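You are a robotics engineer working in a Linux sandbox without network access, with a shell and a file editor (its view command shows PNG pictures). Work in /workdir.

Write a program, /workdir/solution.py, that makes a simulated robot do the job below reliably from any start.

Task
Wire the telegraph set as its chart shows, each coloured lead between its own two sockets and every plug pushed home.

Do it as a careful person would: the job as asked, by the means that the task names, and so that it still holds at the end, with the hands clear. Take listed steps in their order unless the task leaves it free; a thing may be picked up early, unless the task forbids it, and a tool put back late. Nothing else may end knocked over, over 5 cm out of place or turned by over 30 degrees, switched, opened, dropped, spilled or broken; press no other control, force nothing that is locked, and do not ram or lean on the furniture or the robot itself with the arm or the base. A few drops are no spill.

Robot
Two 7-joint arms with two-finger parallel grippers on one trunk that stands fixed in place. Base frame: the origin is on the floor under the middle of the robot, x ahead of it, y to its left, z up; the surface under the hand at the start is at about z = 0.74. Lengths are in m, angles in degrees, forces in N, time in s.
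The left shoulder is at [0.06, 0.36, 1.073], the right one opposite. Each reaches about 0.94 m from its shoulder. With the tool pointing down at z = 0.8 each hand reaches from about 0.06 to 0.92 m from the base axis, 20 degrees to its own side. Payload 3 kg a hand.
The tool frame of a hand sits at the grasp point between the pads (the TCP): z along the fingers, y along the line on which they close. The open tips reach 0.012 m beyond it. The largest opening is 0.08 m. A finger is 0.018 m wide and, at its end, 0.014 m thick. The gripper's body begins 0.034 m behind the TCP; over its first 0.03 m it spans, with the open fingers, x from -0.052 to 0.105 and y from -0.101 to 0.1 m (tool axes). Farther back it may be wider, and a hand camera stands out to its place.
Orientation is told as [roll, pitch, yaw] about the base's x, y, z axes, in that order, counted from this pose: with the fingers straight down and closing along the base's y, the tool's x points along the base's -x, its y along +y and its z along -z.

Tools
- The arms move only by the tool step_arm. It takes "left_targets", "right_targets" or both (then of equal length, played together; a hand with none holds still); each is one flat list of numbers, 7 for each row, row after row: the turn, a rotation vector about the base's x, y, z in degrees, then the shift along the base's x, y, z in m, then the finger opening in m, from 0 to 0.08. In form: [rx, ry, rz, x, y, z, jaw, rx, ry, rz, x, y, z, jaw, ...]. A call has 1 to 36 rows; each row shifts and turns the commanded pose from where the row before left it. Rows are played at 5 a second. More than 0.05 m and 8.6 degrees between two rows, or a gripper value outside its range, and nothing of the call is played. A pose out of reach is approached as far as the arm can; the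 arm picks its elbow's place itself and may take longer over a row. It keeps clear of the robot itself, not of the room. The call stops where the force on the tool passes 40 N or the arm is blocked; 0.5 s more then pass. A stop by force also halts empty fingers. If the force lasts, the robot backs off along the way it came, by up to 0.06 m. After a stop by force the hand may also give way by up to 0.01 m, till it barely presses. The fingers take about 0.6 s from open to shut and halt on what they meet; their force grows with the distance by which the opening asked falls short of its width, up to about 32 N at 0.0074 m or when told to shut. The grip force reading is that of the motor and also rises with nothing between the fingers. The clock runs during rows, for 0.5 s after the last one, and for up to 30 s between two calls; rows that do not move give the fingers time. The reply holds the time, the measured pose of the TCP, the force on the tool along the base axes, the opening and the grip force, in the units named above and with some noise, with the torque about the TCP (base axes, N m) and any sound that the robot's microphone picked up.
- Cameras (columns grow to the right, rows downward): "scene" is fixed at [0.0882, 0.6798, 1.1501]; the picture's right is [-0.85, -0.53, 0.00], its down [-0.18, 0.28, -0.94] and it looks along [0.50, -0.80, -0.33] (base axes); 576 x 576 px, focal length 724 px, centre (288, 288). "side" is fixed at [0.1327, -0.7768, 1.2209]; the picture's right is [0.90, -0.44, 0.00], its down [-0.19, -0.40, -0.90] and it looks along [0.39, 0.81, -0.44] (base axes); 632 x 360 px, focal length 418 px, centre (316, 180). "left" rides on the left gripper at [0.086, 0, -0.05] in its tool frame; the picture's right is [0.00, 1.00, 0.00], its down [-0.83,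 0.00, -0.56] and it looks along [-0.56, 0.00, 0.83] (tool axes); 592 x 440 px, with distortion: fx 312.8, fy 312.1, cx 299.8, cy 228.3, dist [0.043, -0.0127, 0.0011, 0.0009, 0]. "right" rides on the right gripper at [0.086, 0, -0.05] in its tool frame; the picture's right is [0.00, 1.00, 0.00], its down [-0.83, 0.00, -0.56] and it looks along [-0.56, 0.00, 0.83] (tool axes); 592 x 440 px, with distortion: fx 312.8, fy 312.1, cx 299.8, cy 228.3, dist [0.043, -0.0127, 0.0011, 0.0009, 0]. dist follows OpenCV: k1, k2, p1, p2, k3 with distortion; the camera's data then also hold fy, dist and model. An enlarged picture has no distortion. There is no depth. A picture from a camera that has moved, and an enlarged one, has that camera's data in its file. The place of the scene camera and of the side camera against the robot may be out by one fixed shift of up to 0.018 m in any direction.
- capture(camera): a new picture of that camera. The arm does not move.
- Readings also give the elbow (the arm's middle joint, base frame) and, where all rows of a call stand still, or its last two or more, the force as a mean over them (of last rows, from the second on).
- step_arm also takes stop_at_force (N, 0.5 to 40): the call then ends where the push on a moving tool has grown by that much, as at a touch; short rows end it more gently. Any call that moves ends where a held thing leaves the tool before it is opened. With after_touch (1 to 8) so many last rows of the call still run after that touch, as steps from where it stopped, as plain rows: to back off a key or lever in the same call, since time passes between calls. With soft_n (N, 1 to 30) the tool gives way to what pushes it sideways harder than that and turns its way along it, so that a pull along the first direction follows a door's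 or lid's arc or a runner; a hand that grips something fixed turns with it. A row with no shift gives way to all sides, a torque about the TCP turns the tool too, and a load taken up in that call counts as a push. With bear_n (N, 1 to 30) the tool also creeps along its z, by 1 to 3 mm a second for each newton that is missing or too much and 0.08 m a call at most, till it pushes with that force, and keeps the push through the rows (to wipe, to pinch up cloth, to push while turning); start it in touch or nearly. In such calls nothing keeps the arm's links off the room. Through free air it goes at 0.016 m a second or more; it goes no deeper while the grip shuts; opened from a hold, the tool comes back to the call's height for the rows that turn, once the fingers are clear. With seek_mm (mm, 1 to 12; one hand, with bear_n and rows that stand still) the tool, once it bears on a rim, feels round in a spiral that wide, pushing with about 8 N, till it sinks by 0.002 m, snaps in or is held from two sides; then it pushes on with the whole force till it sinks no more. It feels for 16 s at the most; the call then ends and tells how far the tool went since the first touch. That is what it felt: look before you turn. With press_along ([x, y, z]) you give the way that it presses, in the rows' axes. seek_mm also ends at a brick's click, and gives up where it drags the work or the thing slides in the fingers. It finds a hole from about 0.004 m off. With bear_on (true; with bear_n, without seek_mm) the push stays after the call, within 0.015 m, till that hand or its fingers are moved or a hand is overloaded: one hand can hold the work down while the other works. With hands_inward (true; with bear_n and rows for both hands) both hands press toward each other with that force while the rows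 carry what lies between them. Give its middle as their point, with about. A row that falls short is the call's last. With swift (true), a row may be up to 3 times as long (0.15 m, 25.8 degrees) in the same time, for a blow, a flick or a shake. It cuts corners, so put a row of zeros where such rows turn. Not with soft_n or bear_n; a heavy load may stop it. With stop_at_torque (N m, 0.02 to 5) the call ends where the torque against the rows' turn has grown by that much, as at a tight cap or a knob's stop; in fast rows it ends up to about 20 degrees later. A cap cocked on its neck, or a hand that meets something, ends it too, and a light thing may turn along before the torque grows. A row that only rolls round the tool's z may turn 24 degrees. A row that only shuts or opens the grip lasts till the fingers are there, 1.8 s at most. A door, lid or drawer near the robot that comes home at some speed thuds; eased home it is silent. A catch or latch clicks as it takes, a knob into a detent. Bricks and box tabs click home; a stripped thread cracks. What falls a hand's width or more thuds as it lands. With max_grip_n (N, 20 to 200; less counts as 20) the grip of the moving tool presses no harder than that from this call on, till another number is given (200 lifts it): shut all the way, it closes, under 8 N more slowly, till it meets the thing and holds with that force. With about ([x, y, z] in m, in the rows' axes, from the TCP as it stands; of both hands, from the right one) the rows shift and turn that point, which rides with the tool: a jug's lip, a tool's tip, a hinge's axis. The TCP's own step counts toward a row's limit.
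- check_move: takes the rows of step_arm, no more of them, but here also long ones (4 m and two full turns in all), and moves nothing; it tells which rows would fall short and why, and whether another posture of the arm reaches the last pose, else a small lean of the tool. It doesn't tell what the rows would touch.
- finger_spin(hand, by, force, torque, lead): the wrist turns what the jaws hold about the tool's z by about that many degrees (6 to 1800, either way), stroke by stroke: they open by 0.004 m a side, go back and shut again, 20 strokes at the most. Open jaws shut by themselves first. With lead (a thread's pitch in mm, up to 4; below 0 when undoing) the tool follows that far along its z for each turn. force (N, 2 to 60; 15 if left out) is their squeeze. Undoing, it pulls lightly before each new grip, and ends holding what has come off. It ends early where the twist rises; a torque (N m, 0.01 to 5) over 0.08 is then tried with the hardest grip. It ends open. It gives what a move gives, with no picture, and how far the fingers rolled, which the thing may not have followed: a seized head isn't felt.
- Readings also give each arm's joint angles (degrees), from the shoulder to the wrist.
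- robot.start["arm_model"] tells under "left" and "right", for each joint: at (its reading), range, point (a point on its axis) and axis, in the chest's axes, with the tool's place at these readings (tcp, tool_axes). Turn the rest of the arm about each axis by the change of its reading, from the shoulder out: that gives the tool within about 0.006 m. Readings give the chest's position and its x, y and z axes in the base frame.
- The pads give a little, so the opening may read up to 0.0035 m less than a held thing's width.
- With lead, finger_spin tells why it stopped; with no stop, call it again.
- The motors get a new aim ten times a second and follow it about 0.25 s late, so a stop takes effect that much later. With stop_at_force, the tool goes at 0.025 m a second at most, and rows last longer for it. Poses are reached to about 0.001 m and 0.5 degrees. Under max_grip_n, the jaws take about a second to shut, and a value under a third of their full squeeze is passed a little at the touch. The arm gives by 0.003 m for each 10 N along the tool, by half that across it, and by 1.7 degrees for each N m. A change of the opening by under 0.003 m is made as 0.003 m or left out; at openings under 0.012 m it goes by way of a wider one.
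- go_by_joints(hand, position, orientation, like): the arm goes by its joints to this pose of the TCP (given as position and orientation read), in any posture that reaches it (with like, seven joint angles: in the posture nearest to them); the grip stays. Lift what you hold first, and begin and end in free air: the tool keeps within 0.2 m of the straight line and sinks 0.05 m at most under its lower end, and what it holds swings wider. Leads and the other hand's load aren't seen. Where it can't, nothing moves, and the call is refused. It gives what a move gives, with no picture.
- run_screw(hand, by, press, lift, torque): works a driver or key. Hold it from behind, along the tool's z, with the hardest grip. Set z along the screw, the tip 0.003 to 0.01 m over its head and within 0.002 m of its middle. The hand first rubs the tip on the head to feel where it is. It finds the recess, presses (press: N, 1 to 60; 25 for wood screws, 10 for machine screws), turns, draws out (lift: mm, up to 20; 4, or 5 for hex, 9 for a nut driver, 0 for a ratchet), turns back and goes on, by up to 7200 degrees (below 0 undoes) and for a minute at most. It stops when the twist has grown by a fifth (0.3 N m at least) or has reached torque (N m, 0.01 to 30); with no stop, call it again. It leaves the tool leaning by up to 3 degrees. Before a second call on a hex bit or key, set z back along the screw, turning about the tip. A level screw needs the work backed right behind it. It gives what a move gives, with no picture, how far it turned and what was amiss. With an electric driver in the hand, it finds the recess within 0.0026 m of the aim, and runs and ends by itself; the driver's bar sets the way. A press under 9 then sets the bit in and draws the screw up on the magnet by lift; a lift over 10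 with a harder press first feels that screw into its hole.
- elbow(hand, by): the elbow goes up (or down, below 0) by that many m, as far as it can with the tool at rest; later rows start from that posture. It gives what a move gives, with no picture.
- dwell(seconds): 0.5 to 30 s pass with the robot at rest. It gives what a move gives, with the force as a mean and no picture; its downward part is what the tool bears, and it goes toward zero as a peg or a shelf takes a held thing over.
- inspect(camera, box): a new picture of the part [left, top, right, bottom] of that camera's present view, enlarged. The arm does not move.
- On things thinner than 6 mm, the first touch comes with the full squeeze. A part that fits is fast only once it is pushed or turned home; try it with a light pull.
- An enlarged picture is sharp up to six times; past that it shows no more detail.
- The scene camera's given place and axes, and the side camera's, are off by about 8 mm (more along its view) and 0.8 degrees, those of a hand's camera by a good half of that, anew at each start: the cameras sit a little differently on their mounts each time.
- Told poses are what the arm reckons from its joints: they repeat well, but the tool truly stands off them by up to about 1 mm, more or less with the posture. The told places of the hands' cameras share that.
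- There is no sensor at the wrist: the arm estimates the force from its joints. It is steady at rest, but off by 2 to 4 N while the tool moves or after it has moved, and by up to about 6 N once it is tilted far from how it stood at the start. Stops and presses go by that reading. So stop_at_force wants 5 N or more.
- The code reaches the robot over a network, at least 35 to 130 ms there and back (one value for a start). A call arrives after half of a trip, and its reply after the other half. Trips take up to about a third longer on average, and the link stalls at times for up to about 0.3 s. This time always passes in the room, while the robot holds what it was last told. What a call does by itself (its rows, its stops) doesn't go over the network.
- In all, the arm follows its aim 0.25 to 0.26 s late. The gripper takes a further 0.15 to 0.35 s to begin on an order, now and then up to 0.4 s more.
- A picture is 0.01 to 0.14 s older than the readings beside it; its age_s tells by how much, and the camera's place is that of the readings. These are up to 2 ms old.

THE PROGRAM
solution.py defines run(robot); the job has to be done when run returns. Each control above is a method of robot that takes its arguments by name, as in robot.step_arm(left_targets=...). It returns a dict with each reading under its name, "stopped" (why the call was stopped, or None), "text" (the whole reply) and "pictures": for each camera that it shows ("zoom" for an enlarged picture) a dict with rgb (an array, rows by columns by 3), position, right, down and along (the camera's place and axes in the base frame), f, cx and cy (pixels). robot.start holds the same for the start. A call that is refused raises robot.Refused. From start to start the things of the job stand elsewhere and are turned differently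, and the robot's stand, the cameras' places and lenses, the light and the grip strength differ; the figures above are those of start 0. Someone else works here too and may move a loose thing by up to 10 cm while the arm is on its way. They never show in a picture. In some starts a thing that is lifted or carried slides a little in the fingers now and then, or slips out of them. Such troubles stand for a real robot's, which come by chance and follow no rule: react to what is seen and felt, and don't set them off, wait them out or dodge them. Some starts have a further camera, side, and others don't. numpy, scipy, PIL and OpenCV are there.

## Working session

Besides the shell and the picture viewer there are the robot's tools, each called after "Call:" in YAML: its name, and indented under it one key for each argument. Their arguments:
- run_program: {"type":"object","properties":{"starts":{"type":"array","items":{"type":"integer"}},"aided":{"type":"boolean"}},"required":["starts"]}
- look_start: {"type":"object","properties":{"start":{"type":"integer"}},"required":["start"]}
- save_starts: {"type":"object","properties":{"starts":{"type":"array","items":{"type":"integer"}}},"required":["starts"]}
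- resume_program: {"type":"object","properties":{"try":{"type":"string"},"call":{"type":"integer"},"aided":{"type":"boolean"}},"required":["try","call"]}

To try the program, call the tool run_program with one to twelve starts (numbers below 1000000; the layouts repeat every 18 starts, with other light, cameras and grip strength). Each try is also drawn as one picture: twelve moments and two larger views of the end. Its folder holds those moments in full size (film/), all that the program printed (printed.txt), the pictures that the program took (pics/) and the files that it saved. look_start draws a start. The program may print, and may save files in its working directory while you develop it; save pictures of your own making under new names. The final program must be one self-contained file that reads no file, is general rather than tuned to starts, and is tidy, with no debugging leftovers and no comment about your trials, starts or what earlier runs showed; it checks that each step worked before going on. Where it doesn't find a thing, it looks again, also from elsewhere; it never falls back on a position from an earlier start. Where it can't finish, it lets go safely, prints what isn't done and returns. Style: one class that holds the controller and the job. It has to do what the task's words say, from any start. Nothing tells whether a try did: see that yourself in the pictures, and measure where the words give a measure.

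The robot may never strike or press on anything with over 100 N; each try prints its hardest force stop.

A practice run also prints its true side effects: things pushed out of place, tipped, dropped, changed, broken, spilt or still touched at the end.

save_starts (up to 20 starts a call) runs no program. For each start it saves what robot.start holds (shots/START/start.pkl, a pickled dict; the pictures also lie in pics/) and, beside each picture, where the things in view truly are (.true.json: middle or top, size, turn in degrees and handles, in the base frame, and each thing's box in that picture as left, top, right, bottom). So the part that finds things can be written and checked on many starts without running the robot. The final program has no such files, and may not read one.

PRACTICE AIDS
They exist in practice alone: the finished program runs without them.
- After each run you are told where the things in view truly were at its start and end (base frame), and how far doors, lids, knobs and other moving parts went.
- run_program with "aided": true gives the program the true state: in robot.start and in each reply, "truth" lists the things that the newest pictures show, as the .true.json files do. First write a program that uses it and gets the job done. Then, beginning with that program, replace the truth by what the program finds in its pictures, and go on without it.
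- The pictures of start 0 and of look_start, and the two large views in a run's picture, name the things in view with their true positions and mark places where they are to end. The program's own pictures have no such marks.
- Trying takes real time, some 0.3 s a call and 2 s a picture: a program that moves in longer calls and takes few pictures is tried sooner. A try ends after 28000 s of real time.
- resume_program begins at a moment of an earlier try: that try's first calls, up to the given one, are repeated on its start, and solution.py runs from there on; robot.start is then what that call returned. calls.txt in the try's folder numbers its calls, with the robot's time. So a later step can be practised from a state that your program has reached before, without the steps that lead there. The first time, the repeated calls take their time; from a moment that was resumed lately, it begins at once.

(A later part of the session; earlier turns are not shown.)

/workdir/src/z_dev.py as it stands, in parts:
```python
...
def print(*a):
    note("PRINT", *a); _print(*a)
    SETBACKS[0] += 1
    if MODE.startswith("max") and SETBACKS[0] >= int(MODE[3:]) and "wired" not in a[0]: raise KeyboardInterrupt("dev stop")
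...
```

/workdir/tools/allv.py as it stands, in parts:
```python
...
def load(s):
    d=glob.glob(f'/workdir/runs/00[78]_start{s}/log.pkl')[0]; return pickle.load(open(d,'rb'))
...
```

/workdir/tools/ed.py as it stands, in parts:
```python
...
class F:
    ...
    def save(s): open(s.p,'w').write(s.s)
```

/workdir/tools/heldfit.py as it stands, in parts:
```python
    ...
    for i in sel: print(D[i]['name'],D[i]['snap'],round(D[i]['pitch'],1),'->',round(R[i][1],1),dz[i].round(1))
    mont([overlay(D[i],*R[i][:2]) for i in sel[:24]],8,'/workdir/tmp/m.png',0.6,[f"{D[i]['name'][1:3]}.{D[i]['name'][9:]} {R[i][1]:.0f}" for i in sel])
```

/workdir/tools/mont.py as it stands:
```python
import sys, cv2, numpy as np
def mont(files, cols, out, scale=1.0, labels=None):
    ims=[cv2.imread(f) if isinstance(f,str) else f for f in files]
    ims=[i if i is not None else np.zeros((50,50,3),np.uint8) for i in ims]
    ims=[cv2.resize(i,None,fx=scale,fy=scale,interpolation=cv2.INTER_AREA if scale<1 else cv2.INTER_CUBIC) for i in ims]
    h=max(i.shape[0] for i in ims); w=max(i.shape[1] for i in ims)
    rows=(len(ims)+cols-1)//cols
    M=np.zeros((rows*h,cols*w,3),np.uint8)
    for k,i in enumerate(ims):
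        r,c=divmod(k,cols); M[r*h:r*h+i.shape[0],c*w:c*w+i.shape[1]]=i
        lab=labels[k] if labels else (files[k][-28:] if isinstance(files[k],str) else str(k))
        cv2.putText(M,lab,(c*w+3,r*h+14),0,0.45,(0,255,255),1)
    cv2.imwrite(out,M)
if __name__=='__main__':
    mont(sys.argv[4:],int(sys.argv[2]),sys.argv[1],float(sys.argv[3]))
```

```bash
cd /workdir && cat src/z_dev.py tools/build.py tools/tr.sh tools/ed.py tools/xi.sh; ls tmp/*.py
```

```text
# ================================================================================== development hooks
import pickle, time, traceback, functools, sys
np.set_printoptions(precision=4, suppress=True, linewidth=200)
MODE = "@MODE@"
TRACE = []
def note(*a):
    TRACE.append(" ".join(str(x) for x in a))
class Recorder:
    def __init__(self, robot):
        self._r = robot; self.Refused = robot.Refused; self.start = robot.start; self.log = [("start", {}, self.pack(robot.start))]; self.t = 0
    @staticmethod
    def pack(reply):
        out = dict(reply)
        if reply.get("pictures"):
            out["pictures"] = {k: {**p, "rgb": cv2.imencode(".png", np.ascontiguousarray(p["rgb"]))[1]} for k, p in reply["pictures"].items()}
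        return out
    def __getattr__(self, name):
        def call(**k):
            reply = getattr(self._r, name)(**k)
            self.log.append((name, k, self.pack(reply))); self.t = reply.get("time", self.t)
            if name == "step_arm":
                hs = [h for h in SIDE if h + "_targets" in k]; opt = {a: b for a, b in k.items() if not a.endswith("targets") and a != "press_along"}
                extra = [l for l in reply["text"].split("\n") if not l.startswith(("time", "left_", "right_", "chest", "left joints", "right joints", "truth", "stopped"))]
                note(f"      #{len(self.log)-1} t{self.t}", opt or "", *[f"{h[0]} {reply[h+'_position']} {reply[h+'_orientation']} F{reply[h+'_ft_force']} o{reply[h+'_opening']}" for h in hs], reply["stopped"] or "", *extra)
            elif name == "check_move":
                if "short" in reply["text"]: note("      check:", reply["text"][:130])
            else: note(f"      #{len(self.log)-1} {name} {k}")
            return reply
        return call
def brief(x):
    if isinstance(x, SimpleNamespace):
        if hasattr(x, "ends"): return f"<{COLOURS[x.colour]} cov{x.covered or ''} {'TRAPPED' if x.trapped else ''} " + " ".join(brief(e) for e in x.ends) + ">"
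        if hasattr(x, "plug"): return f"[{x.path[0,:2].round(3)} " + (f"{x.plug.yaw:.0f} m{x.plug.match:.2f}" if x.plug else "noplug") + f" L{len(x.path)*5} " + (f"{x.grip.hand[0]} {x.grip.cost:.2f}" if x.grip else "NOGRIP") + (" loop" if x.in_loop else "") + "]"
        return "."
    if isinstance(x, (list, tuple)): return "(" + ", ".join(brief(e) for e in x) + ")"
    if isinstance(x, dict): return "{" + " ".join(f"{k}:{brief(v)}" for k, v in x.items()) + "}"
    if isinstance(x, float): return f"{x:.4g}"
    return str(x)
def traced(f, name):
    @functools.wraps(f)
    def g(*a, **k):
        if name not in QUIET: note(">", name, brief(a[1:] if isinstance(a[0], Wiring) else a))
        t = time.process_time()
        try: r = f(*a, **k)
        except Exception as e:
            note("!", name, repr(e)); raise
        if name == "best_course": note("< course", brief(r[1]), brief(r[-1]), "cost", sorted(round(float(o[0]), 2) for o in a[2])[:3], len(a[2]))
        elif r is not None: note("<", name, brief(r), f"{time.process_time()-t:.1f}s")
        if name == "calibrate": note("mount", {h: (m * np.repeat([1e3, 57.3], 3)).round(2) for h, m in a[0].mount.items()}, a[0].table_z, a[0].table_chroma, 'edge', a[0].edge)
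        return r
    return g
QUIET = {"fit_set", "search_set", "fit_held_plug", "read_chart", "touch_down", "survey", "held_plug", "aim_at", "push_home", "best_course", "put_back", "plug_gaps"}
for n in "calibrate check_set fit_set survey wire relay lay_out free_from_set tip_set hoist rake put_back put_plug_down pick_plug pick insert aim_at push_home touch_down check_plugs plug_gaps push_again lift_by_both_plugs lift_by_one_plug best_course".split():
    setattr(Wiring, n, traced(getattr(Wiring, n), n))
for n in "search_set read_chart fit_held_plug".split(): globals()[n] = traced(globals()[n], n)
_print = print
SETBACKS = [0]
def print(*a):
    note("PRINT", *a); _print(*a)
    SETBACKS[0] += 1
    if MODE.startswith("max") and SETBACKS[0] >= int(MODE[3:]) and "wired" not in a[0]: raise KeyboardInterrupt("dev stop")
STATE = "@STATE@"
SNAPS = {}
def state_of(job):
    s = {k: v for k, v in vars(job).items() if k not in ("robot", "table", "views", "readings") and not callable(v)}
    s["picked_at"] = {}
    s["pictures"] = {h: {**p, "rgb": np.zeros(p["rgb"].shape, np.uint8)} for h, p in job.pictures.items() if h in SIDE}
    return s
def run(robot):
    rec = Recorder(robot)
    if STATE:
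        import base64, zlib
        job = Wiring.__new__(Wiring); vars(job).update(pickle.loads(zlib.decompress(base64.b64decode(STATE)))); job.robot = rec
        job.readings = robot.start if "left_position" in robot.start else rec.dwell(seconds=0.5)
    else: job = Wiring(rec)
    step = job.step
    def snap_step():
        SNAPS[len(rec.log) - 1] = pickle.dumps(state_of(job)); note("== step at", len(rec.log) - 1)
        if len(SNAPS) > 26: raise KeyboardInterrupt("dev stop")
        return step()
    job.step = snap_step
    try:
        if "experiment" in globals(): experiment(job, rec)
        elif MODE == "look":
            job.calibrate(); job.find_chart(); job.check_set(); job.survey()
        else: job.run()
    except KeyboardInterrupt: pass
    except BaseException:
        note(traceback.format_exc()); _print(traceback.format_exc()[-700:])
    finally:
        open("trace.txt", "w").write("\n".join(TRACE) + "\n"); pickle.dump(rec.log, open("log.pkl", "wb")); pickle.dump(SNAPS, open("snaps.pkl", "wb"))
        _print("steps:", " ".join(l.split()[1] for l in TRACE if l.startswith("> ") and l.split()[1] in ("wire", "rake", "relay", "tip_set", "unplug", "put_plug_down", "push_again", "pick")))
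# build.py MODE [run:call [experiment.py]]
import sys, os, pickle, base64, zlib, py_compile
sys.path.insert(0,'/workdir/tools')
mode=sys.argv[1]
src="".join(open(f"/workdir/src/{n}.py").read() for n in ("a_head","b_table","c_class"))
if mode!="final":
    state=""
    if len(sys.argv)>2 and sys.argv[2]!='-':
        run,n=sys.argv[2].split(':'); n=int(n)
        if os.path.exists(f'/workdir/runs/{run}/snaps.pkl'):
            sn=pickle.load(open(f'/workdir/runs/{run}/snaps.pkl','rb')); s=pickle.loads(sn[max([k for k in sn if 0<k<=n] or [min(k for k in sn if k>0)])])
            if not [k for k in sn if 0<k<=n]:
                s['uppermost']=None; s['failed_grips']=[]; s['plugged']=set(); s['catches'].clear(); s['rearranged'].clear()
            import r2, types
            j=types.SimpleNamespace(plugged=set(),set_pose=s['set_pose']); r2.state_at(j,run,n); s['set_pose']=j.set_pose; s['plugged']|=j.plugged
        else:
            import r2, numpy as np
            job=r2.prep(run); r2.state_at(job,run,n)
            s={k:v for k,v in vars(job).items() if k not in ("robot","table","look","move","views","readings")}
            s["pictures"]={h:{**p,"rgb":np.zeros(p["rgb"].shape,np.uint8)} for h,p in job.pictures.items() if h in ("left","right")}
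        print('state',s['set_pose'],s['plugged'])
        state=base64.b64encode(zlib.compress(pickle.dumps(s))).decode()
    src+=open("/workdir/src/z_dev.py").read().replace("@MODE@",mode).replace("@STATE@",state)
    if len(sys.argv)>3: src+="\n"+open(sys.argv[3]).read()
open("/workdir/solution.py","w").write(src)
py_compile.compile("/workdir/solution.py",doraise=True)
#!/bin/bash
# compact trace: tr.sh RUN [from [to]]
cd /workdir; python3 - "$@" <<'PY'
import sys,re
run=sys.argv[1]; last=0; out=[]; lo=int(sys.argv[2]) if len(sys.argv)>2 else 0; hi=int(sys.argv[3]) if len(sys.argv)>3 else 1e9
for l in open(f'runs/{run}/trace.txt'):
    l=l.rstrip()
    m=re.match(r'      #(\d+)',l)
    if m: last=int(m.group(1))
    if not lo<=last<=hi: continue
    if m:
        if 'seek_mm' in l: out.append(f'   #{last} SEEK '+re.sub(r'.*went since','went',l)[:80])
        elif 'stopped' in l and "force': 6" not in l: out.append(f'   #{last} STOP '+re.sub(r' +',' ',re.sub(r'stopped in.*: the|; the commanded.*|stop_at_force|force on the tool changed.*','',l[12:]))[:200])
        continue
    if l.startswith(('      check','edge','> check_set','< touch_down','> calibrate','< rake','mount','< search','< read','! ','< fit_set','== step','< aim_at','< push_home True','> lift_by','> pick_plug','> lay_out')): continue
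    l=re.sub(r'np.int64','',l); l=re.sub(r' +',' ',l); l=l.replace('[ ','[').replace(' ]',']').replace('cov ','')
    if l.startswith('< survey'): l=re.sub(r' m0\.9\d| L4[789]\d| \d\.\ds$','',l)
    if l.startswith('> ') and '<' in l: l=l[:l.index('[')]
    if l.startswith('> rake'): l=l[:30]
    if l.startswith('< fit_held'):
        if float(l.split(',')[-1].split(')')[0])>1.0: continue
    out.append(f'#{last} '+l[:400])
print('\n'.join(out))
PY
import re
class F:
    def __init__(s,n): s.p=f'/workdir/src/{n}.py'; s.s=open(s.p).read()
    def rep(s,a,b):
        assert s.s.count(a)==1,(s.s.count(a),a); s.s=s.s.replace(a,b); return s
    def fun(s,name,new):
        m=re.search(r'^( *)(@staticmethod\n *)?def '+name+r'\(.*?(?=^\n*(?:\1| {0,4})(?:def |class |@|# ----)|\Z)',s.s,re.S|re.M) 
        ind=m.group(1)
        m=re.search(r'^'+ind+r'(@staticmethod\n *)?def '+name+r'\(.*?\n(?=\n+ {0,'+str(len(ind))+r'}\S|\Z)',s.s,re.S|re.M)
        s.s=s.s[:m.start()]+new.lstrip('\n')+s.s[m.end():]; return s
    def save(s): open(s.p,'w').write(s.s)
#!/bin/bash
# xi.sh run:call hand socket
cd /workdir; sed "s/@H@/$2/; s/@S@/$3/" tmp/x_ins.py > tmp/x_cur.py; python3 tools/build.py full $1 tmp/x_cur.py
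tmp/collect.py
tmp/core.py
tmp/d1.py
tmp/d2.py
tmp/d3.py
tmp/d4.py
tmp/e.py
tmp/e1.py
tmp/e2.py
tmp/e3.py
tmp/e4.py
tmp/evh.py
tmp/mk_lost.py
tmp/vh.py
tmp/x1.py
tmp/x2.py
tmp/x3.py
tmp/x4.py
tmp/x5.py
tmp/x_cur.py
tmp/x_fault.py
tmp/x_ins.py
tmp/x_lost.py
```

```bash
cd /workdir && cat tmp/x_ins.py; grep -n "insert\|push_home\|push_again\|check_plugs\|plug_gaps" runs/042_start210/trace.txt | head -40; awk '/#429 /,/#470 /' runs/042_start210/trace.txt | cut -c1-220
```

```text
def experiment(job, rec):
    hand, socket = "@H@", @S@
    for h in SIDE:
        if job.readings[h + "_opening"] < 0.02:
            job.holding[h] = job.wanted[socket]; job.opening[h] = 0.0; job.picked_at[h] = job.pose(h)
        else: job.opening[h] = OPENING
    job.insert(hand, socket)
187:> insert (left, 1)
209:< push_home True 0.0s
212:> insert (right, 2)
231:< push_home True 0.0s
268:> insert (right, 7)
289:< push_home True 0.0s
292:> insert (left, 5)
311:< push_home True 0.0s
422:> insert (right, 6)
441:< push_home True 0.0s
444:> insert (left, 3)
467:< push_home True 0.0s
504:> insert (left, 0)
527:< push_home True 0.0s
530:> insert (right, 4)
550:< push_home True 0.0s
554:> check_plugs ()
558:< plug_gaps {0:0.001455 1:-0.001 2:-9.057e-05 3:-0.000277 4:-0.001404 5:-0.001229 6:-0.0006998 7:4.325e-06} 0.3s
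559:< check_plugs {} 0.3s
      #429 go_by_joints {'hand': 'right', 'position': [0.42, -0.4, 0.9989016538273597], 'orientation': [0.0, 0.0, 0.0], 'like': [0.0, -28.0, 0.0, 158.0, 0.0, 50.0, 0.0]}
< survey (<green cov  [[0.366 0.164] 88 m0.98 L485 l 0.27] [[ 0.35 -0.31] -92 m0.97 L485 r -0.06]>) 1.0s
> wire (<green cov  [[0.366 0.164] 88 m0.98 L485 l 0.27] [[ 0.35 -0.31] -92 m0.97 L485 r -0.06]>)
> pick_plug (2, (0.2684, left, ([0.3671 0.1579 0.7459], 106.2, 12)))
      #432 t675.5  l [0.3667, 0.158, 0.9187] [-0.2, -12.2, 106.2] F[-0.7, 1.6, -0.4] o0.0255 
      #433 inspect {'camera': 'left', 'box': [193, 22, 419, 191]}
      #434 t676.9  l [0.368, 0.1613, 0.7989] [0.1, -11.8, 105.9] F[0.9, 1.6, -1.4] o0.0255 
      #435 t679.6 {'stop_at_force': 8} l [0.3683, 0.1599, 0.7602] [0.0, -11.8, 105.4] F[-0.5, 1.6, -1.4] o0.0255 
      #436 t681.9 {'stop_at_force': 6} l [0.3679, 0.1596, 0.7535] [0.0, -11.7, 105.4] F[-0.7, 1.7, -0.8] o0.0255 stopped in row 8 (left hand): the force on the tool changed by as much as was asked; the commanded pose now
      #437 t682.9  l [0.3675, 0.1604, 0.7545] [0.0, -12.3, 105.7] F[-0.9, 1.1, -1.3] o0.0255 
< touch_down True 0.0s
      #438 t684.3  l [0.3676, 0.1601, 0.7547] [0.0, -12.3, 105.7] F[-0.7, 1.3, -1.1] o0.0128 
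> pick_plug (2, (-0.06074, right, ([ 0.351  -0.3037  0.7459], -92.44, 12)))
      #439 t687.7  r [0.3507, -0.304, 0.9191] [0.1, -12.1, -92.4] F[1.0, 0.3, -2.7] o0.0255 
      #440 inspect {'camera': 'right', 'box': [189, 14, 414, 184]}
      #441 t689.9  r [0.353, -0.3005, 0.7992] [-0.1, -12.0, -92.4] F[0.3, 0.6, -1.7] o0.0255 
      #442 t692.6 {'stop_at_force': 8} r [0.3517, -0.3003, 0.7591] [-0.2, -12.0, -92.4] F[1.5, 1.3, -1.0] o0.0255 
      #443 t694.8 {'stop_at_force': 6} r [0.352, -0.2998, 0.7535] [0.2, -12.2, -92.5] F[1.1, 2.9, -0.6] o0.0255 stopped in row 8 (right hand): the force on the tool changed by as much as was asked; the commanded pose now
      #444 t695.7  r [0.3522, -0.3013, 0.7544] [-0.1, -11.5, -92.4] F[0.1, -0.3, 0.3] o0.0255 
< touch_down True 0.0s
      #445 t697.1  r [0.3521, -0.3014, 0.7545] [-0.1, -11.5, -92.4] F[0.1, -0.4, 0.5] o0.0126 
> lift_by_both_plugs ()
      #446 t707.6 {'stop_at_force': 11} l [0.3396, 0.1454, 0.9933] [-0.1, -11.8, 79.9] F[2.2, 1.3, 1.4] o0.0128 r [0.3366, -0.2853, 0.991] [0.0, -12.0, -80.5] F[1.1, -0.2, -1.6] o0.0126 
      #447 t710.5  l [0.3889, 0.0791, 0.9927] [0.2, -12.2, -0.5] F[-1.1, 0.6, 1.8] o0.0128 r [0.3871, -0.2202, 0.9912] [-0.1, -12.3, -0.6] F[-0.5, 0.9, -1.2] o0.0126 
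> insert (left, 0)
      #449 t714.7  l [0.5198, 0.1811, 0.8448] [-0.1, -11.8, -0.7] F[-1.1, -0.4, -0.8] o0.0128 r [0.4381, -0.0694, 0.9185] [0.1, -12.1, 0.1] F[0.4, 0.8, -0.5] o0.0126 
      #450 capture {'camera': 'left'}
< fit_set ([ 0.5883 -0.0145  0.7725 -0.4092  0.3127], ((0))) 0.0s
< aim_at [0.5899 0.2095 0.7737] 0.0s
      #451 inspect {'camera': 'left', 'box': [221, 288, 407, 428]}
< fit_held_plug ([ 0.0221 -0.0002 -0.0147], -10.23, 1.066) 0.6s
      #452 t720.1 {'stop_at_force': 10} l [0.5476, 0.2099, 0.7839] [0.1, -10.2, -0.3] F[-0.8, 1.1, -1.1] o0.0128 
      #453 t720.9 {'stop_at_force': 10} l [0.5479, 0.2099, 0.7851] [0.0, -10.2, -0.3] F[-0.8, 1.5, -1.7] o0.0128 
      #454 t723.6 {'stop_at_force': 9} l [0.5575, 0.2106, 0.785] [0.0, -10.2, -0.3] F[-0.8, 1.0, -2.0] o0.0128 
      #455 t724.6  l [0.5582, 0.2101, 0.7842] [0.1, -10.1, -0.3] F[-3.2, 1.7, -2.9] o0.0128 
      #456 t725.6  l [0.5591, 0.2099, 0.7831] [0.1, -10.0, -0.3] F[-4.6, 1.2, -4.1] o0.0128 
      #457 t726.7  l [0.5605, 0.2101, 0.7834] [0.1, -10.0, -0.2] F[-4.6, 1.6, -4.1] o0.0128 
      #458 t727.7  l [0.5616, 0.2098, 0.783] [0.1, -10.1, -0.2] F[-6.0, 1.8, -2.1] o0.0128 
      #459 t728.8  l [0.5638, 0.2098, 0.7833] [0.1, -10.0, -0.3] F[-5.3, 0.7, -3.9] o0.0128 
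      #460 t729.8  l [0.5649, 0.21, 0.7831] [0.1, -10.1, -0.2] F[-5.3, 1.0, -1.8] o0.0128 
      #461 t730.9  l [0.5657, 0.21, 0.7828] [-0.1, -10.3, -0.6] F[-8.9, 1.4, -1.3] o0.0128 
      #462 t731.9  l [0.566, 0.21, 0.7829] [0.0, -10.3, -0.5] F[-12.2, 2.6, -0.4] o0.0128 
      #463 t732.9  l [0.5664, 0.2101, 0.7832] [0.0, -10.1, -0.6] F[-13.9, 1.8, -2.2] o0.0128 
      #464 t734.0  l [0.5671, 0.2098, 0.7829] [0.0, -10.0, -0.6] F[-18.0, 2.9, -1.4] o0.0128 
      #465 t735.0  l [0.5689, 0.2103, 0.7829] [0.0, -10.2, -0.6] F[-17.7, 2.4, 0.3] o0.0128 
      #466 t736.1  l [0.569, 0.2103, 0.7829] [0.0, -10.1, -0.7] F[-19.5, 1.5, -1.4] o0.0128 
      #467 t737.1  l [0.5689, 0.2104, 0.7828] [-0.1, -10.3, -0.7] F[-6.4, -0.2, -4.5] o0.0128 
< push_home True 0.0s
      #468 t739.0  l [0.569, 0.2104, 0.7829] [-0.1, -10.3, -0.7] F[-2.0, 0.5, -2.0] o0.0259 
      #469 t741.4  l [0.562, 0.2096, 0.9188] [-0.1, -10.3, -0.7] F[-0.1, 2.5, 0.9] o0.0259 
> insert (right, 4)
      #471 t747.0  l [0.3599, 0.5995, 1.0189] [0.3, -0.4, 0.1] F[1.4, -0.5, -1.1] o0.0259 r [0.5178, -0.0806, 0.8413] [0.3, -11.8, -0.5] F[-2.1, 1.8, -0.6] o0.0126 
      #472 capture {'camera': 'right'}
< fit_set ([ 0.5887 -0.0144  0.7731 -0.3989  0.3108], ((4))) 0.0s
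< aim_at [ 0.5885 -0.0504  0.7729] 0.1s
      #473 inspect {'camera': 'right', 'box': [212, 271, 398, 411]}
< fit_held_plug ([ 0.0152 -0.0003 -0.0121], -10.76, 1.098) 0.6s
      #474 t752.6 {'stop_at_force': 10} r [0.5536, -0.0502, 0.782] [0.0, -10.9, -0.4] F[0.6, -0.6, -1.8] o0.0126 
      #475 t753.4 {'stop_at_force': 10} r [0.5533, -0.05, 0.782] [-0.5, -10.7, -0.3] F[0.4, -0.2, -1.6] o0.0126 
      #476 t756.1 {'stop_at_force': 9} r [0.5621, -0.0496, 0.7825] [0.2, -10.4, -0.5] F[-3.5, -1.1, -0.2] o0.0126 
      #477 t757.1  r [0.5638, -0.0497, 0.7823] [0.2, -10.5, -0.5] F[-3.8, -0.6, -0.2] o0.0126 
      #478 t758.2  r [0.5655, -0.0496, 0.7827] [0.2, -10.4, -0.4] F[-4.3, 0.3, -0.3] o0.0126 
      #479 t759.2  r [0.5662, -0.0497, 0.7822] [0.2, -10.4, -0.4] F[-5.2, -0.7, -0.5] o0.0126 
      #480 t760.3  r [0.567, -0.0498, 0.7825] [0.2, -10.2, -0.4] F[-7.6, 0.0, -1.6] o0.0126 
      #481 t761.3  r [0.5678, -0.0496, 0.7826] [0.2, -10.2, -0.4] F[-8.3, -1.0, -1.0] o0.0126 
      #482 t762.4  r [0.5683, -0.0496, 0.7826] [0.1, -10.1, -0.4] F[-11.0, -2.3, -0.6] o0.0126 
      #483 t763.4  r [0.5702, -0.0498, 0.7829] [0.2, -10.2, -0.4] F[-9.5, -0.9, -2.6] o0.0126 
      #484 t764.4  r [0.5722, -0.0499, 0.7826] [0.2, -10.2, -0.3] F[-9.1, -1.1, -3.3] o0.0126  heard: snap
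      #485 t765.5  r [0.5722, -0.0499, 0.7826] [0.2, -10.2, -0.3] F[-10.8, -0.6, -3.2] o0.0126 
      #486 t766.5  r [0.5722, -0.05, 0.7826] [0.2, -10.3, -0.3] F[-4.3, 0.9, -4.6] o0.0126 
< push_home True 0.0s
      #487 t768.4  r [0.5722, -0.0499, 0.7826] [0.3, -10.3, -0.3] F[-0.1, -0.5, -2.8] o0.0256 
      #488 t770.0  r [0.565, -0.0511, 0.9185] [0.0, -10.7, -0.8] F[2.2, 2.0, -0.6] o0.0256 
== step at 488
> check_plugs ()
      #490 t774.4  l [0.5857, 0.1267, 0.9579] [0.1, 24.5, -0.4] F[0.1, 0.3, -2.6] o0.0259 r [0.5828, -0.1541, 0.9568] [0.1, 24.5, -0.3] F[1.5, 0.5, -1.7] o0.0256 
      #491 inspect {'camera': 'left', 'box': [128, 100, 477, 362]}
      #492 inspect {'camera': 'right', 'box': [126, 95, 474, 356]}
< plug_gaps {0:0.001455 1:-0.001 2:-9.057e-05 3:-0.000277 4:-0.001404 5:-0.001229 6:-0.0006998 7:4.325e-06} 0.3s
< check_plugs {} 0.3s
      #494 t778.5  l [0.4203, 0.3985, 0.9996] [-0.2, 0.2, 0.1] F[-2.3, 0.3, -2.3] o0.0259 r [0.4199, -0.3994, 0.9991] [0.0, -0.2, 0.2] F[0.4, 1.5, -0.4] o0.0256 
      #495 go_by_joints {'hand': 'left', 'position': [0.42, 0.4, 0.9989016538273597], 'orientation': [0.0, 0.0, 0.0], 'like': [0.0, -28.0, 0.0, 158.0, 0.0, 50.0, 0.0]}
      #496 go_by_joints {'hand': 'right', 'position': [0.42, -0.4, 0.9989016538273597], 'orientation': [0.0, 0.0, 0.0], 'like': [0.0, -28.0, 0.0, 158.0, 0.0, 50.0, 0.0]}
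PRINT all four leads are wired as the chart shows, and every plug is home
```

```bash
cd /workdir && tools/tr.sh 042_start211 | cut -c1-260
```

```text
#33 < survey (<red [[0.452 0.216] 89 l -0.04] [[0.424 -0.252] -102 r -0.05]>, <yellow [[0.342 0.262] 93 l -0.05] [[0.393 -0.201] -70 r -0.04]>, <green [[0.3 0.134] 96 l -0.03] [[0.35 -0.334] -84 r 0.08]>, <blue cov[(0)] [[0.408 0.114] 98 l -0.02] [[0.478 -0.35
#33 > wire (<red 
#56 > insert (left, 1)
#75 > insert (right, 2)
#106 < survey (<yellow [[0.34 0.262] 93 l -0.05] [[0.392 -0.201] -70 r -0.04]>, <green [[0.3 0.134] 96 l -0.03] [[0.35 -0.334] -84 r 0.08]>, <blue [[0.408 0.114] 98 l -0.02] [[0.478 -0.352] -81 NOGRIP]>)
#106 > wire (<yellow 
#127 > insert (right, 6)
#146 > insert (left, 3)
#179 < survey (<green [[0.301 0.134] 96 l -0.03] [[0.349 -0.335] -84 r 0.23]>, <blue [[0.409 0.114] 98 l -0.02] [[0.477 -0.35] -81 NOGRIP]>)
#179 > wire (<green 
#198 > insert (right, 4)
#217 > insert (left, 0)
#248 < survey (<blue [[0.408 0.114] 97 l -0.02] [[0.478 -0.351] -81 NOGRIP]>)
#248 > relay (<blue 
#258 < course ([0.341 0.245 1.2594], 90, 11.9) ([0.341 -0.2748 0.7794], -90, 11.9) cost [0.26, 0.26, 0.27] 435
#278 < survey (<blue [[0.355 0.19] 75 l -0.04] [[0.343 -0.277] -86 r -0.05]>)
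#278 > wire (<blue 
#296 > insert (right, 7)
#314 > insert (left, 5)
#335 > check_plugs ()
#339 < plug_gaps {0:0.0005161 1:0.000471 2:0.0006409 3:0.001052 4:-0.0008877 5:-0.001356 6:-0.001164 7:-0.001519} 0.3s
#339 < check_plugs {} 0.3s
#343 PRINT all four leads are wired as the chart shows, and every plug is home
```

```bash
cd /workdir && ls runs/042_start211; grep -n -i "force" runs/042_start211/printed.txt | head; grep -n "stopped in\|blocked" runs/042_start211/trace.txt | grep -v "changed by as much" | cut -c1-420; grep -c . runs/042_start211/calls.txt; grep -i "40\b\|stop" runs/042_start211/calls.txt | grep -v "stop_at" | head
```

```text
calls.txt
film
film.png
log.pkl
pics
printed.txt
snaps.pkl
solution.py
trace.txt
138:      #123 t165.6 {'stop_at_force': 6} r [0.3913, -0.2007, 0.7542] [-0.1, -11.9, -70.0] F[0.4, 0.3, -0.2] o0.0259 stopped in row 8 (right hand): the force on the tool passed its limit at 40 N (the readings are from after the stop); the commanded pose is now the measured one stops so far: 1, the hardest at 40 N
222:      #194 t275.0 {'stop_at_force': 6} r [0.3489, -0.3302, 0.7538] [0.0, -11.8, -102.1] F[0.1, 0.0, -0.8] o0.0265 stopped in row 8 (right hand): the force on the tool passed its limit at 40 N (the readings are from after the stop); the commanded pose is now the measured one stops so far: 2, the hardest at 40 N
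343
40 33.8 s check_move
105 140.7 s step_arm
140 200.4 s step_arm
233 340.5 s step_arm
240 348.9 s capture
340 534.4 s check_move
```

```bash
cd /workdir && awk '/> insert \(left, 0\)/,/== step/' runs/042_start208/trace.txt | cut -c1-200 | head -70; grep -n "push_again" -A28 runs/042_start208/trace.txt | cut -c1-200 | head -50
```

```text
> insert (left, 0)
      #252 t354.3  l [0.6271, 0.1177, 0.8429] [0.0, -11.9, 0.1] F[-4.1, 0.2, -0.6] o0.0129 r [0.548, -0.1339, 0.9202] [-0.3, -12.1, 0.7] F[-0.5, 0.5, -0.6] o0.0129 
      #253 capture {'camera': 'left'}
< fit_set ([ 0.699  -0.0773  0.7742  0.4716 -0.1265], ((0, 1, 2))) 0.0s
< aim_at [0.6971 0.1467 0.7737] 0.0s
      #254 inspect {'camera': 'left', 'box': [200, 277, 395, 423]}
< fit_held_plug ([ 0.0153  0.0006 -0.0126], -11.69, 1.104) 0.6s
      #255 t359.5 {'stop_at_force': 10} l [0.6619, 0.1459, 0.7833] [0.0, -11.9, 0.1] F[-3.4, 0.4, -2.9] o0.0129 
      #256 t360.3 {'stop_at_force': 10} l [0.6621, 0.1462, 0.7834] [-0.1, -11.4, 0.7] F[-3.8, 0.4, -2.5] o0.0129 
      #257 t362.9 {'stop_at_force': 9} l [0.6707, 0.1458, 0.7822] [-0.1, -11.3, 0.6] F[-8.9, 1.4, 0.7] o0.0129 
      #258 t363.9  l [0.6709, 0.1459, 0.7823] [-0.1, -11.2, 0.5] F[-9.6, 0.6, -1.0] o0.0129 
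      #259 t364.8  l [0.6726, 0.1462, 0.7824] [-0.1, -11.2, 0.6] F[-9.7, 1.1, -0.7] o0.0129 
      #260 t365.8  l [0.6743, 0.146, 0.7825] [0.0, -11.1, 0.5] F[-10.0, 0.7, -0.4] o0.0129 
      #261 t366.8  l [0.6746, 0.146, 0.7826] [0.2, -11.1, 0.4] F[-12.3, 0.6, -2.1] o0.0129 
      #262 t367.7  l [0.6752, 0.1463, 0.7824] [0.2, -11.0, 0.4] F[-15.4, 0.4, -1.3] o0.0129 
      #263 t368.7  l [0.6757, 0.1463, 0.7825] [0.2, -10.9, 0.4] F[-18.0, 0.5, -0.9] o0.0129 
      #264 t369.7  l [0.6766, 0.1461, 0.7825] [0.2, -10.8, 0.5] F[-20.3, 1.6, -0.7] o0.0129 
      #265 t370.6  l [0.6789, 0.1463, 0.783] [0.2, -10.9, 0.5] F[-18.8, 1.0, -0.7] o0.0129 
      #266 t371.6  l [0.679, 0.1463, 0.7831] [0.2, -10.8, 0.4] F[-21.5, 0.1, -0.7] o0.0129 
      #267 t372.6  l [0.6818, 0.1466, 0.7833] [0.2, -11.0, 0.4] F[-18.5, 1.8, -1.4] o0.0129 
      #268 t373.6  l [0.6825, 0.1469, 0.7833] [0.3, -11.0, 0.4] F[-19.4, 2.3, -1.5] o0.0129 
      #269 t374.5  l [0.685, 0.1471, 0.7831] [0.2, -10.9, 0.4] F[-18.1, 1.3, -1.6] o0.0129 
      #270 t375.5  l [0.6862, 0.1473, 0.7829] [0.3, -11.0, 0.3] F[-18.4, 1.7, -2.8] o0.0129 
      #271 t376.5  l [0.6862, 0.1473, 0.7829] [0.2, -11.1, 0.4] F[-6.4, 0.9, -5.8] o0.0129 
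< push_home True 0.1s
      #272 t378.3  l [0.6862, 0.1473, 0.7829] [0.2, -11.2, 0.4] F[-3.5, -0.1, -0.4] o0.0259 
      #273 t379.8  l [0.6768, 0.1469, 0.9215] [0.1, -11.3, 0.4] F[-2.0, -1.3, -3.2] o0.0259 
> insert (right, 4)
      #275 t386.1  l [0.3597, 0.6004, 1.0207] [-0.2, -0.2, 0.1] F[-2.4, 0.5, -1.2] o0.0259 r [0.6285, -0.1414, 0.8432] [0.2, -12.0, 0.2] F[0.8, 0.1, 0.7] o0.0129 
      #276 capture {'camera': 'right'}
< fit_set ([ 0.7042 -0.0761  0.7733 -0.3413 -0.0213], ((2, 4))) 0.0s
< aim_at [ 0.7039 -0.1121  0.7733] 0.1s
      #277 inspect {'camera': 'right', 'box': [200, 274, 394, 420]}
< fit_held_plug ([ 0.017  -0.0007 -0.0119], -11.44, 1.114) 0.6s
      #278 t391.5 {'stop_at_force': 10} r [0.6662, -0.1125, 0.7819] [-0.1, -11.6, 0.5] F[-0.7, 0.9, -1.1] o0.0129 
      #279 t392.2 {'stop_at_force': 10} r [0.6667, -0.1113, 0.7819] [-0.1, -11.6, 0.5] F[-0.3, 0.5, -0.8] o0.0129 
      #280 t395.0 {'stop_at_force': 9} r [0.6753, -0.1112, 0.7821] [-0.1, -11.6, 0.4] F[-5.2, -0.4, 1.1] o0.0129 
      #281 t396.0  r [0.6763, -0.1112, 0.782] [-0.1, -11.5, 0.5] F[-6.9, 0.0, 1.4] o0.0129 
      #282 t396.9  r [0.679, -0.1115, 0.7819] [-0.1, -11.5, 0.5] F[-5.3, 0.4, 0.3] o0.0129 
      #283 t397.9  r [0.6791, -0.1116, 0.782] [-0.1, -11.4, 0.6] F[-6.4, 1.4, -0.9] o0.0129 
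      #284 t398.9  r [0.6799, -0.1115, 0.782] [-0.1, -11.4, 0.5] F[-10.8, -0.2, 1.8] o0.0129 
      #285 t399.8  r [0.6801, -0.1115, 0.7821] [-0.1, -11.2, 0.5] F[-12.2, -0.3, 0.6] o0.0129 
      #286 t400.8  r [0.681, -0.1115, 0.7821] [-0.1, -11.1, 0.5] F[-15.4, 0.2, 1.1] o0.0129 
      #287 t401.8  r [0.6818, -0.1114, 0.782] [-0.2, -11.0, 0.5] F[-19.0, -0.9, 1.8] o0.0129 
      #288 t402.7  r [0.6844, -0.1113, 0.7825] [-0.1, -10.8, 0.3] F[-15.6, -1.6, -0.8] o0.0129  heard: snap
      #289 t403.7  r [0.6855, -0.1114, 0.7823] [-0.1, -10.9, 0.4] F[-14.7, -1.2, -1.1] o0.0129 
      #290 t404.7  r [0.6855, -0.1114, 0.7822] [-0.1, -11.1, 0.4] F[-2.9, -0.1, -4.8] o0.0129 
< push_home True 0.0s
      #291 t406.4  r [0.6855, -0.1114, 0.7822] [0.0, -11.1, 0.3] F[-0.4, 0.1, -1.2] o0.0259 
      #292 t408.1  r [0.6767, -0.1112, 0.921] [0.0, -11.3, 0.4] F[-0.1, 0.3, -1.0] o0.0259 
== step at 292
452:> push_again (0, 0.001676)
453-      #399 t607.8  l [0.6611, 0.1483, 0.9205] [0.3, -12.1, 0.0] F[-4.0, 1.3, -1.9] o0.0259 r [0.3621, -0.6006, 1.0207] [0.0, 0.1, -0.1] F[1.1, -0.3, -0.6] o0.0262 
454-      #400 t614.1 {'stop_at_force': 10} l [0.682, 0.1485, 0.7803] [0.3, -12.1, 0.0] F[-2.1, 1.2, -1.4] o0.0259 
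455-      #401 t615.0 {'stop_at_force': 10} l [0.682, 0.1483, 0.7805] [-0.1, -11.9, 0.1] F[-2.3, 0.6, -1.7] o0.0259 
456-      #402 t616.4  l [0.6819, 0.1481, 0.7805] [-0.2, -11.9, 0.0] F[-2.4, 0.4, -1.5] o0.0129 
457-      #403 t617.4  l [0.6819, 0.1481, 0.7805] [-0.2, -11.9, 0.0] F[-5.3, 0.5, -1.1] o0.0129 
458-      #404 t618.4  l [0.682, 0.148, 0.7806] [-0.1, -11.8, 0.1] F[-12.6, 2.3, 0.6] o0.0129 
459-      #405 t619.3  l [0.682, 0.148, 0.7806] [-0.1, -11.7, 0.0] F[-15.3, 2.2, 1.1] o0.0129 
460-      #406 t620.3  l [0.6823, 0.148, 0.7808] [0.0, -11.5, 0.0] F[-20.0, 2.0, 0.4] o0.0129 
461-      #407 t621.3  l [0.6835, 0.1483, 0.7811] [0.0, -11.5, -0.1] F[-19.3, 1.5, -0.1] o0.0129 
462-      #408 t622.3  l [0.6853, 0.1481, 0.7809] [0.0, -11.5, -0.1] F[-18.4, 1.4, -0.3] o0.0129  heard: snap
463-      #409 t623.2  l [0.6859, 0.1483, 0.781] [0.0, -11.5, -0.1] F[-20.2, 1.8, 0.5] o0.0129 
464-      #410 t624.2  l [0.6859, 0.1484, 0.7809] [-0.2, -11.7, -0.2] F[-5.2, -1.6, -3.1] o0.0129 
465-< push_home True 0.0s
466-      #411 t626.0  l [0.6859, 0.1484, 0.7809] [-0.2, -11.7, -0.2] F[-2.3, 0.8, -1.4] o0.0259 
467-      #412 t627.6  l [0.677, 0.1498, 0.9201] [-0.2, -11.7, -0.2] F[-3.5, -0.6, -2.8] o0.0259 
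468-== step at 412
469-> check_plugs ()
470-      #414 t631.1  l [0.6999, 0.0637, 0.9574] [0.4, 23.9, 0.4] F[-2.3, -0.6, 0.6] o0.0259 r [0.6977, -0.2163, 0.9589] [0.0, 24.4, 0.1] F[1.6, 1.1, -0.3] o0.0262 
471-      #415 inspect {'camera': 'left', 'box': [119, 89, 476, 357]}
472-      #416 inspect {'camera': 'right', 'box': [122, 94, 476, 360]}
473-< plug_gaps {0:-0.001965 1:-0.001359 2:-0.0004626 3:0.0004594 4:-0.001282 5:-0.0006427 6:0.0001611 7:0.0003835} 0.3s
474-< check_plugs {} 0.3s
475-      #418 t635.3  l [0.4206, 0.3999, 1.0014] [0.0, 0.2, -0.2] F[-2.0, 2.2, -2.8] o0.0259 r [0.4201, -0.3997, 1.0009] [0.0, -0.2, -0.2] F[0.1, 0.1, -1.0] o0.0262 
476-      #419 go_by_joints {'hand': 'left', 'position': [0.42, 0.4, 1.000271588160249], 'orientation': [0.0, 0.0, 0.0], 'like': [0.0, -28.0, 0.0, 158.0, 0.0, 50.0, 0.0]}
477-PRINT all four leads are wired as the chart shows, and every plug is home
```

View /workdir/start0/pics/000_left.png

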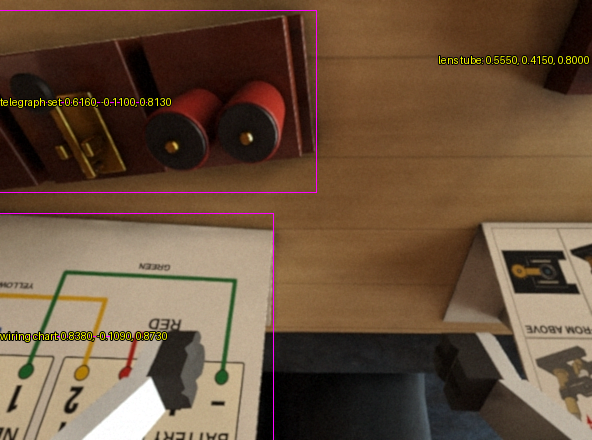

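```bash
cd /workdir && cat > tools/forces.py <<'EOF'
import re,glob,sys,numpy as np
for d in sorted(glob.glob('/workdir/runs/0[34]*_start*')):
    if int(d.split('/')[-1][:3])<int(sys.argv[1]): continue
    try: L=open(d+'/trace.txt').read().split('\n')
    except: continue
    res=[];cur=None
    for l in L:
        m=re.match(r'> insert \((\w+), (\d)',l)
        if m: cur=dict(h=m.group(1)[0],s=int(m.group(2)),F=[],snap=None); res.append(cur); continue
        if l.startswith(('< push_home','> ')) and cur and cur['F']: cur=None
        if cur is not None and l.startswith('      #') and ' F[' in l and not (' l [' in l and ' r [' in l):
            F=[float(x) for x in re.search(r'F\[(.*?)\]',l).group(1).split(',')]
            if "force': 10" in l: cur['idle']=F[0]; continue
            if 'idle' in cur and cur['snap'] is None:
                cur['F'].append(cur['idle']-F[0])
                if 'snap' in l: cur['snap']=len(cur['F'])
    res=[r for r in res if r['F']]
    if len(res)>=6: print(d.split('/')[-1].ljust(15),' '.join(f"{r['s']}:{max(r['F']):4.1f}{'*' if r['snap'] is None else ' '}" for r in sorted(res,key=lambda r:r['s'])), ' med %.1f'%np.median([max(r['F']) for r in res]))
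EOF
python3 tools/forces.py 30 | cut -c1-130
```

```text
033_start1008   0:22.2  1: 9.3  2:11.3  3:15.0  4:17.5  5:17.6  6:11.8  7:18.3   med 16.2
033_start2002   0:10.8  1:18.2  2:20.9  3:12.8  4:10.2  5: 8.7  6:13.5  7:11.3   med 12.0
033_start21     0:10.7  1:17.5  2:13.1  3:18.1  4:15.3  5:19.5  6: 9.1  7:17.8   med 16.4
033_start23     0:15.6  1: 9.4  2:15.3  3: 8.5  4:10.6  5:20.4  6:10.4  7:13.4   med 12.0
033_start24     0:17.3  1:19.3  2:13.0  3:21.5  4:19.8  5:16.9  6:17.9  7: 9.5   med 17.6
033_start3004   0:11.9  1:17.9  2:17.1  3:15.7  4:11.5  5:18.3  6:11.3  7:17.4   med 16.4
033_start35     0:14.7  1:12.7  2:12.5  3:12.5  4: 0.3  5:19.4  6:18.4  7:17.9   med 13.7
033_start37     0:19.9  1:14.3  2:11.8  3:20.3  4:16.5  5:12.8  6:12.1  7:13.0   med 13.7
033_start38     0:11.0  1:15.4  2:14.0  3:25.6  4:16.1  5:10.9  6:13.8  7: 8.9   med 13.9
033_start4005   0:17.0  1:10.6  2: 9.1  3:13.4  4:11.3  5:17.1  6: 9.6  7:12.3   med 11.8
033_start44     0:15.6  1: 9.9  2:20.1  3:12.2  4:13.8  5:18.2  6: 9.9  7:14.2   med 14.0
033_start5011   0:14.1  1:10.7  2:20.9  3:19.1  4: 9.4  5:12.8  6:17.1  7:14.9   med 14.5
035_start100    0:14.7  1:11.4  2:20.3  3:20.4  4:16.1  5:14.2  6: 8.4  7:12.5   med 14.4
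035_start101    0:22.1  1:16.0  2:10.1  3:16.5  4:12.1  5:17.3  6:14.0  7: 8.6   med 15.0
035_start102    0:16.4  1:18.1  2:15.2  3:16.2  4:11.1  5:15.8  6:14.5  7:13.8   med 15.5
035_start103    0: 9.3  1:21.2  2:16.6  3:15.8  4:18.4  5:14.1  6:11.7  7:11.8   med 14.9
035_start104    0:17.4  1:13.0  2:16.9  4:10.2  5: 0.2* 5:16.0  7:15.4  7: 9.8   med 14.2
035_start105    0:15.7  1:16.0  2:18.4  3:17.1  4:11.3  5:13.2  6: 9.5  7:15.3   med 15.5
035_start106    0:12.1  1:18.2  2:12.2  3:16.7  4:20.3  5: 7.2* 6:20.7  7:18.5   med 17.4
035_start107    0:10.2  0:14.1  1: 9.4  2:13.4  3:20.6  4: 0.6* 4:12.1  5: 9.8  6:20.7  7: 8.8   med 11.2
042_start200    0:13.6  1:13.6  2:11.5  3:12.2  4:10.7  5:15.9  6: 9.7  7:12.3   med 12.2
042_start201    0:10.5  1:11.7  2:14.3  3:18.9  4:28.6  5:18.1  6:15.6  7:13.2   med 15.0
042_start202    0:12.3  1:15.6  2:12.1  3:20.0  4:14.3  5:17.2  6:20.2* 6:16.7* 7:12.9   med 15.6
042_start203    0:10.5  1: 9.0  2: 9.2  3:14.5  4:16.0  5:14.3  6:15.5  7:15.4   med 14.4
042_start204    0:18.1  1:16.1  2:12.5  3:15.5  4:10.5  5: 9.5  6:12.9  7:13.6   med 13.2
042_start205    0: 9.0  1:12.7  2:12.3  3:11.8  4:13.2  5:14.1  6:10.2  7:11.8   med 12.1
042_start206    0:18.2  1:15.3  2:18.5  3:19.4  4:21.2  5:15.1  6:16.5  7:14.1   med 17.4
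042_start207    0: 8.7  1:20.2  2:11.1  3:18.1  4:10.7  5:10.1  6:11.7  7:19.5   med 11.4
042_start208    0:17.7* 1:15.3  2:16.0  3:13.6  4:18.7  5:15.5  6:18.8  7:16.9   med 16.5
042_start209    0:12.7  1:11.4  2:18.0  3:24.0  4:10.3  5:13.5  6:20.3  7:16.5   med 15.0
042_start210    0:18.7* 1:18.9  2: 9.7  3:17.0  4:11.4  5: 9.7  6:18.5  7:18.1   med 17.5
042_start211    0:16.6  1: 9.2  2:20.0  3:22.6  4:13.4  5:21.3  6:11.3  7:12.0   med 15.0
```

```bash
cd /workdir && cat > tools/forces2.py <<'EOF'
import re,glob,sys,pickle,numpy as np
np.set_printoptions(precision=2,suppress=True,linewidth=200)
out=[]
for d in sorted(glob.glob('/workdir/runs/0[34]*_start*')):
    if int(d.split('/')[-1][:3]) not in (33,35,42): continue
    try: L=open(d+'/trace.txt').read().split('\n'); log=pickle.load(open(d+'/log.pkl','rb'))
    except Exception as e: continue
    cur=None
    for l in L:
        m=re.match(r'> insert \((\w+), (\d)',l)
        if m: cur=dict(run=d.split('/')[-1],h=m.group(1),s=int(m.group(2)),calls=[]); continue
        if cur is None: continue
        if l.startswith('< fit_held'):
            v=[float(x) for x in re.findall(r'-?\d+\.?\d*(?:e-?\d+)?',l[16:])]; cur['front']=np.array(v[:3]); cur['pitch']=v[3]; cur['calls']=[]
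        if l.startswith('< aim_at'): cur['place']=np.array([float(x) for x in re.findall(r'-?\d+\.?\d*',l[9:])][:3])
        if l.startswith('< fit_set'): cur['yaw']=[float(x) for x in re.findall(r'-?\d+\.?\d*(?:e-?\d+)?',l[10:])][3]
        m=re.match(r'      #(\d+) t',l)
        if m and 'front' in cur:
            r=log[int(m.group(1))][2]; h=cur['h']
            cur['calls'].append(dict(n=int(m.group(1)),p=np.array(r[h+'_position']),o=np.array(r[h+'_orientation']),F=np.array(r[h+'_ft_force']),T=np.array(r[h+'_torque']),snap='snap' in r['text']))
        if l.startswith('< push_home'):
            out.append(cur); cur=None
pickle.dump(out,open('/workdir/tmp/ins.pkl','wb')); print(len(out))
EOF
python3 tools/forces2.py && cat > tmp/an.py <<'EOF'
import pickle,numpy as np
from scipy.spatial.transform import Rotation as R
np.set_printoptions(precision=2,suppress=True,linewidth=200)
D=pickle.load(open('/workdir/tmp/ins.pkl','rb'))
rows=[]
for c in D:
    cs=c['calls']; k=[i for i,x in enumerate(cs) if x['snap']]
    if not k or len(cs)<5: continue
    idle=cs[1]; pre=cs[2:k[0]+1]
    u=np.array([np.cos(np.radians(c['yaw'])),np.sin(np.radians(c['yaw'])),0]); v=np.cross([0,0,1],u)
    P=[(idle['F']-x['F'])@u for x in pre]; i=int(np.argmax(P)); x=pre[i]
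    end=cs[-1]; Rm=R.from_euler('xyz',end['o'],degrees=True)
    off=end['p']+Rm.apply(c['front'])-c['place']
    dF=x['F']-idle['F']; dT=x['T']-idle['T']
    rows.append([P[i],c['h']=='left',c['pitch'],c['pitch']-idle['o'][1],c['front'][0]*1e3,c['front'][1]*1e3,c['front'][2]*1e3,off@v*1e3,off[2]*1e3,off@u*1e3,dF@v,dF[2],dT@v,dT[2],idle['o'][2]-c['yaw'],P[0]])
A=np.array(rows,float); names='peak left pitch mis fx fy fz offy offz offx Fy Fz Ty Tz dyaw P0'.split()
print(len(A))
for j,n in enumerate(names): print(n.ljust(6),'mean %.2f sd %.2f'%(A[:,j].mean(),A[:,j].std()),'corr %.2f'%np.corrcoef(A[:,0],A[:,j])[0,1],'abs-corr %.2f'%np.corrcoef(A[:,0],np.abs(A[:,j]-np.median(A[:,j])))[0,1])
np.save('/workdir/tmp/insA.npy',A)
import matplotlib; matplotlib.use('Agg'); import matplotlib.pyplot as p
f,a=p.subplots(3,5,figsize=(15,8))
for j,ax in zip(range(1,16),a.ravel()): ax.scatter(A[:,j],A[:,0],s=6,c=A[:,1],cmap='bwr'); ax.set_title(names[j])
f.tight_layout(); f.savefig('/workdir/tmp/m.png',dpi=80)
EOF
python3 tmp/an.py
```

```text
256
252
peak   mean 14.64 sd 3.87 corr 1.00 abs-corr 0.29
left   mean 0.49 sd 0.50 corr 0.15 abs-corr 0.15
pitch  mean -13.54 sd 4.11 corr 0.03 abs-corr 0.03
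mis    mean 0.07 sd 0.46 corr 0.14 abs-corr 0.17
fx     mean 15.33 sd 1.63 corr 0.08 abs-corr 0.03
fy     mean -0.10 sd 0.45 corr -0.00 abs-corr 0.01
fz     mean -12.15 sd 1.33 corr 0.04 abs-corr 0.01
offy   mean -0.10 sd 0.40 corr -0.03 abs-corr 0.00
offz   mean -0.12 sd 0.46 corr -0.00 abs-corr 0.08
offx   mean 0.83 sd 1.23 corr 0.07 abs-corr 0.09
Fy     mean 0.02 sd 1.48 corr 0.11 abs-corr 0.29
Fz     mean 1.17 sd 1.05 corr 0.29 abs-corr 0.15
Ty     mean -0.00 sd 0.15 corr -0.08 abs-corr 0.11
Tz     mean 0.01 sd 0.12 corr -0.07 abs-corr 0.18
dyaw   mean 0.01 sd 0.21 corr -0.09 abs-corr 0.04
P0     mean 3.38 sd 1.82 corr 0.21 abs-corr 0.20Traceback (most recent call last):
  File "/workdir/tmp/an.py", line 20, in <module>
    import matplotlib; matplotlib.use('Agg'); import matplotlib.pyplot as p
    ^^^^^^^^^^^^^^^^^
ModuleNotFoundError: No module named 'matplotlib'
```

```bash
cd /workdir && cat tools/pic.py; grep -n "capture\|inspect" runs/042_start210/trace.txt | head -22 | cut -c1-90; python3 tools/pic.py 2 1.0 042_start210:491:492:4:5 
```

```text
# montage of logged pictures by call number: pic.py cols scale run:idx ...
import sys; sys.path.insert(0,'/workdir/tools')
import pickle, cv2
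from mont import mont
ims=[];labs=[]
for a in sys.argv[3:]:
    run,*ks=a.split(':'); log=pickle.load(open(f'/workdir/runs/{run}/log.pkl','rb'))
    for k in ks:
        p=list(log[int(k)][2]['pictures'].values())[0]
        ims.append(cv2.imdecode(p['rgb'],1)[...,::-1].copy()); labs.append(f'{run} #{k}')
mont(ims,int(sys.argv[1]),'/workdir/tmp/m.png',float(sys.argv[2]),labs)
4:      #2 capture {'camera': 'left'}
7:      #4 capture {'camera': 'left'}
8:      #5 capture {'camera': 'right'}
10:      #7 capture {'camera': 'left'}
11:      #8 capture {'camera': 'right'}
13:      #10 capture {'camera': 'left'}
14:      #11 capture {'camera': 'right'}
16:      #13 capture {'camera': 'left'}
17:      #14 capture {'camera': 'right'}
19:      #16 capture {'camera': 'left'}
20:      #17 capture {'camera': 'right'}
25:      #20 capture {'camera': 'left'}
26:      #21 capture {'camera': 'right'}
29:      #24 inspect {'camera': 'right', 'box': [132, 98, 471, 353]}
33:      #26 capture {'camera': 'left'}
34:      #27 capture {'camera': 'right'}
37:      #30 capture {'camera': 'left'}
38:      #31 capture {'camera': 'right'}
44:      #41 inspect {'camera': 'right', 'box': [188, 15, 414, 184]}
68:      #60 capture {'camera': 'left'}
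69:      #61 capture {'camera': 'right'}
72:      #64 capture {'camera': 'left'}
```

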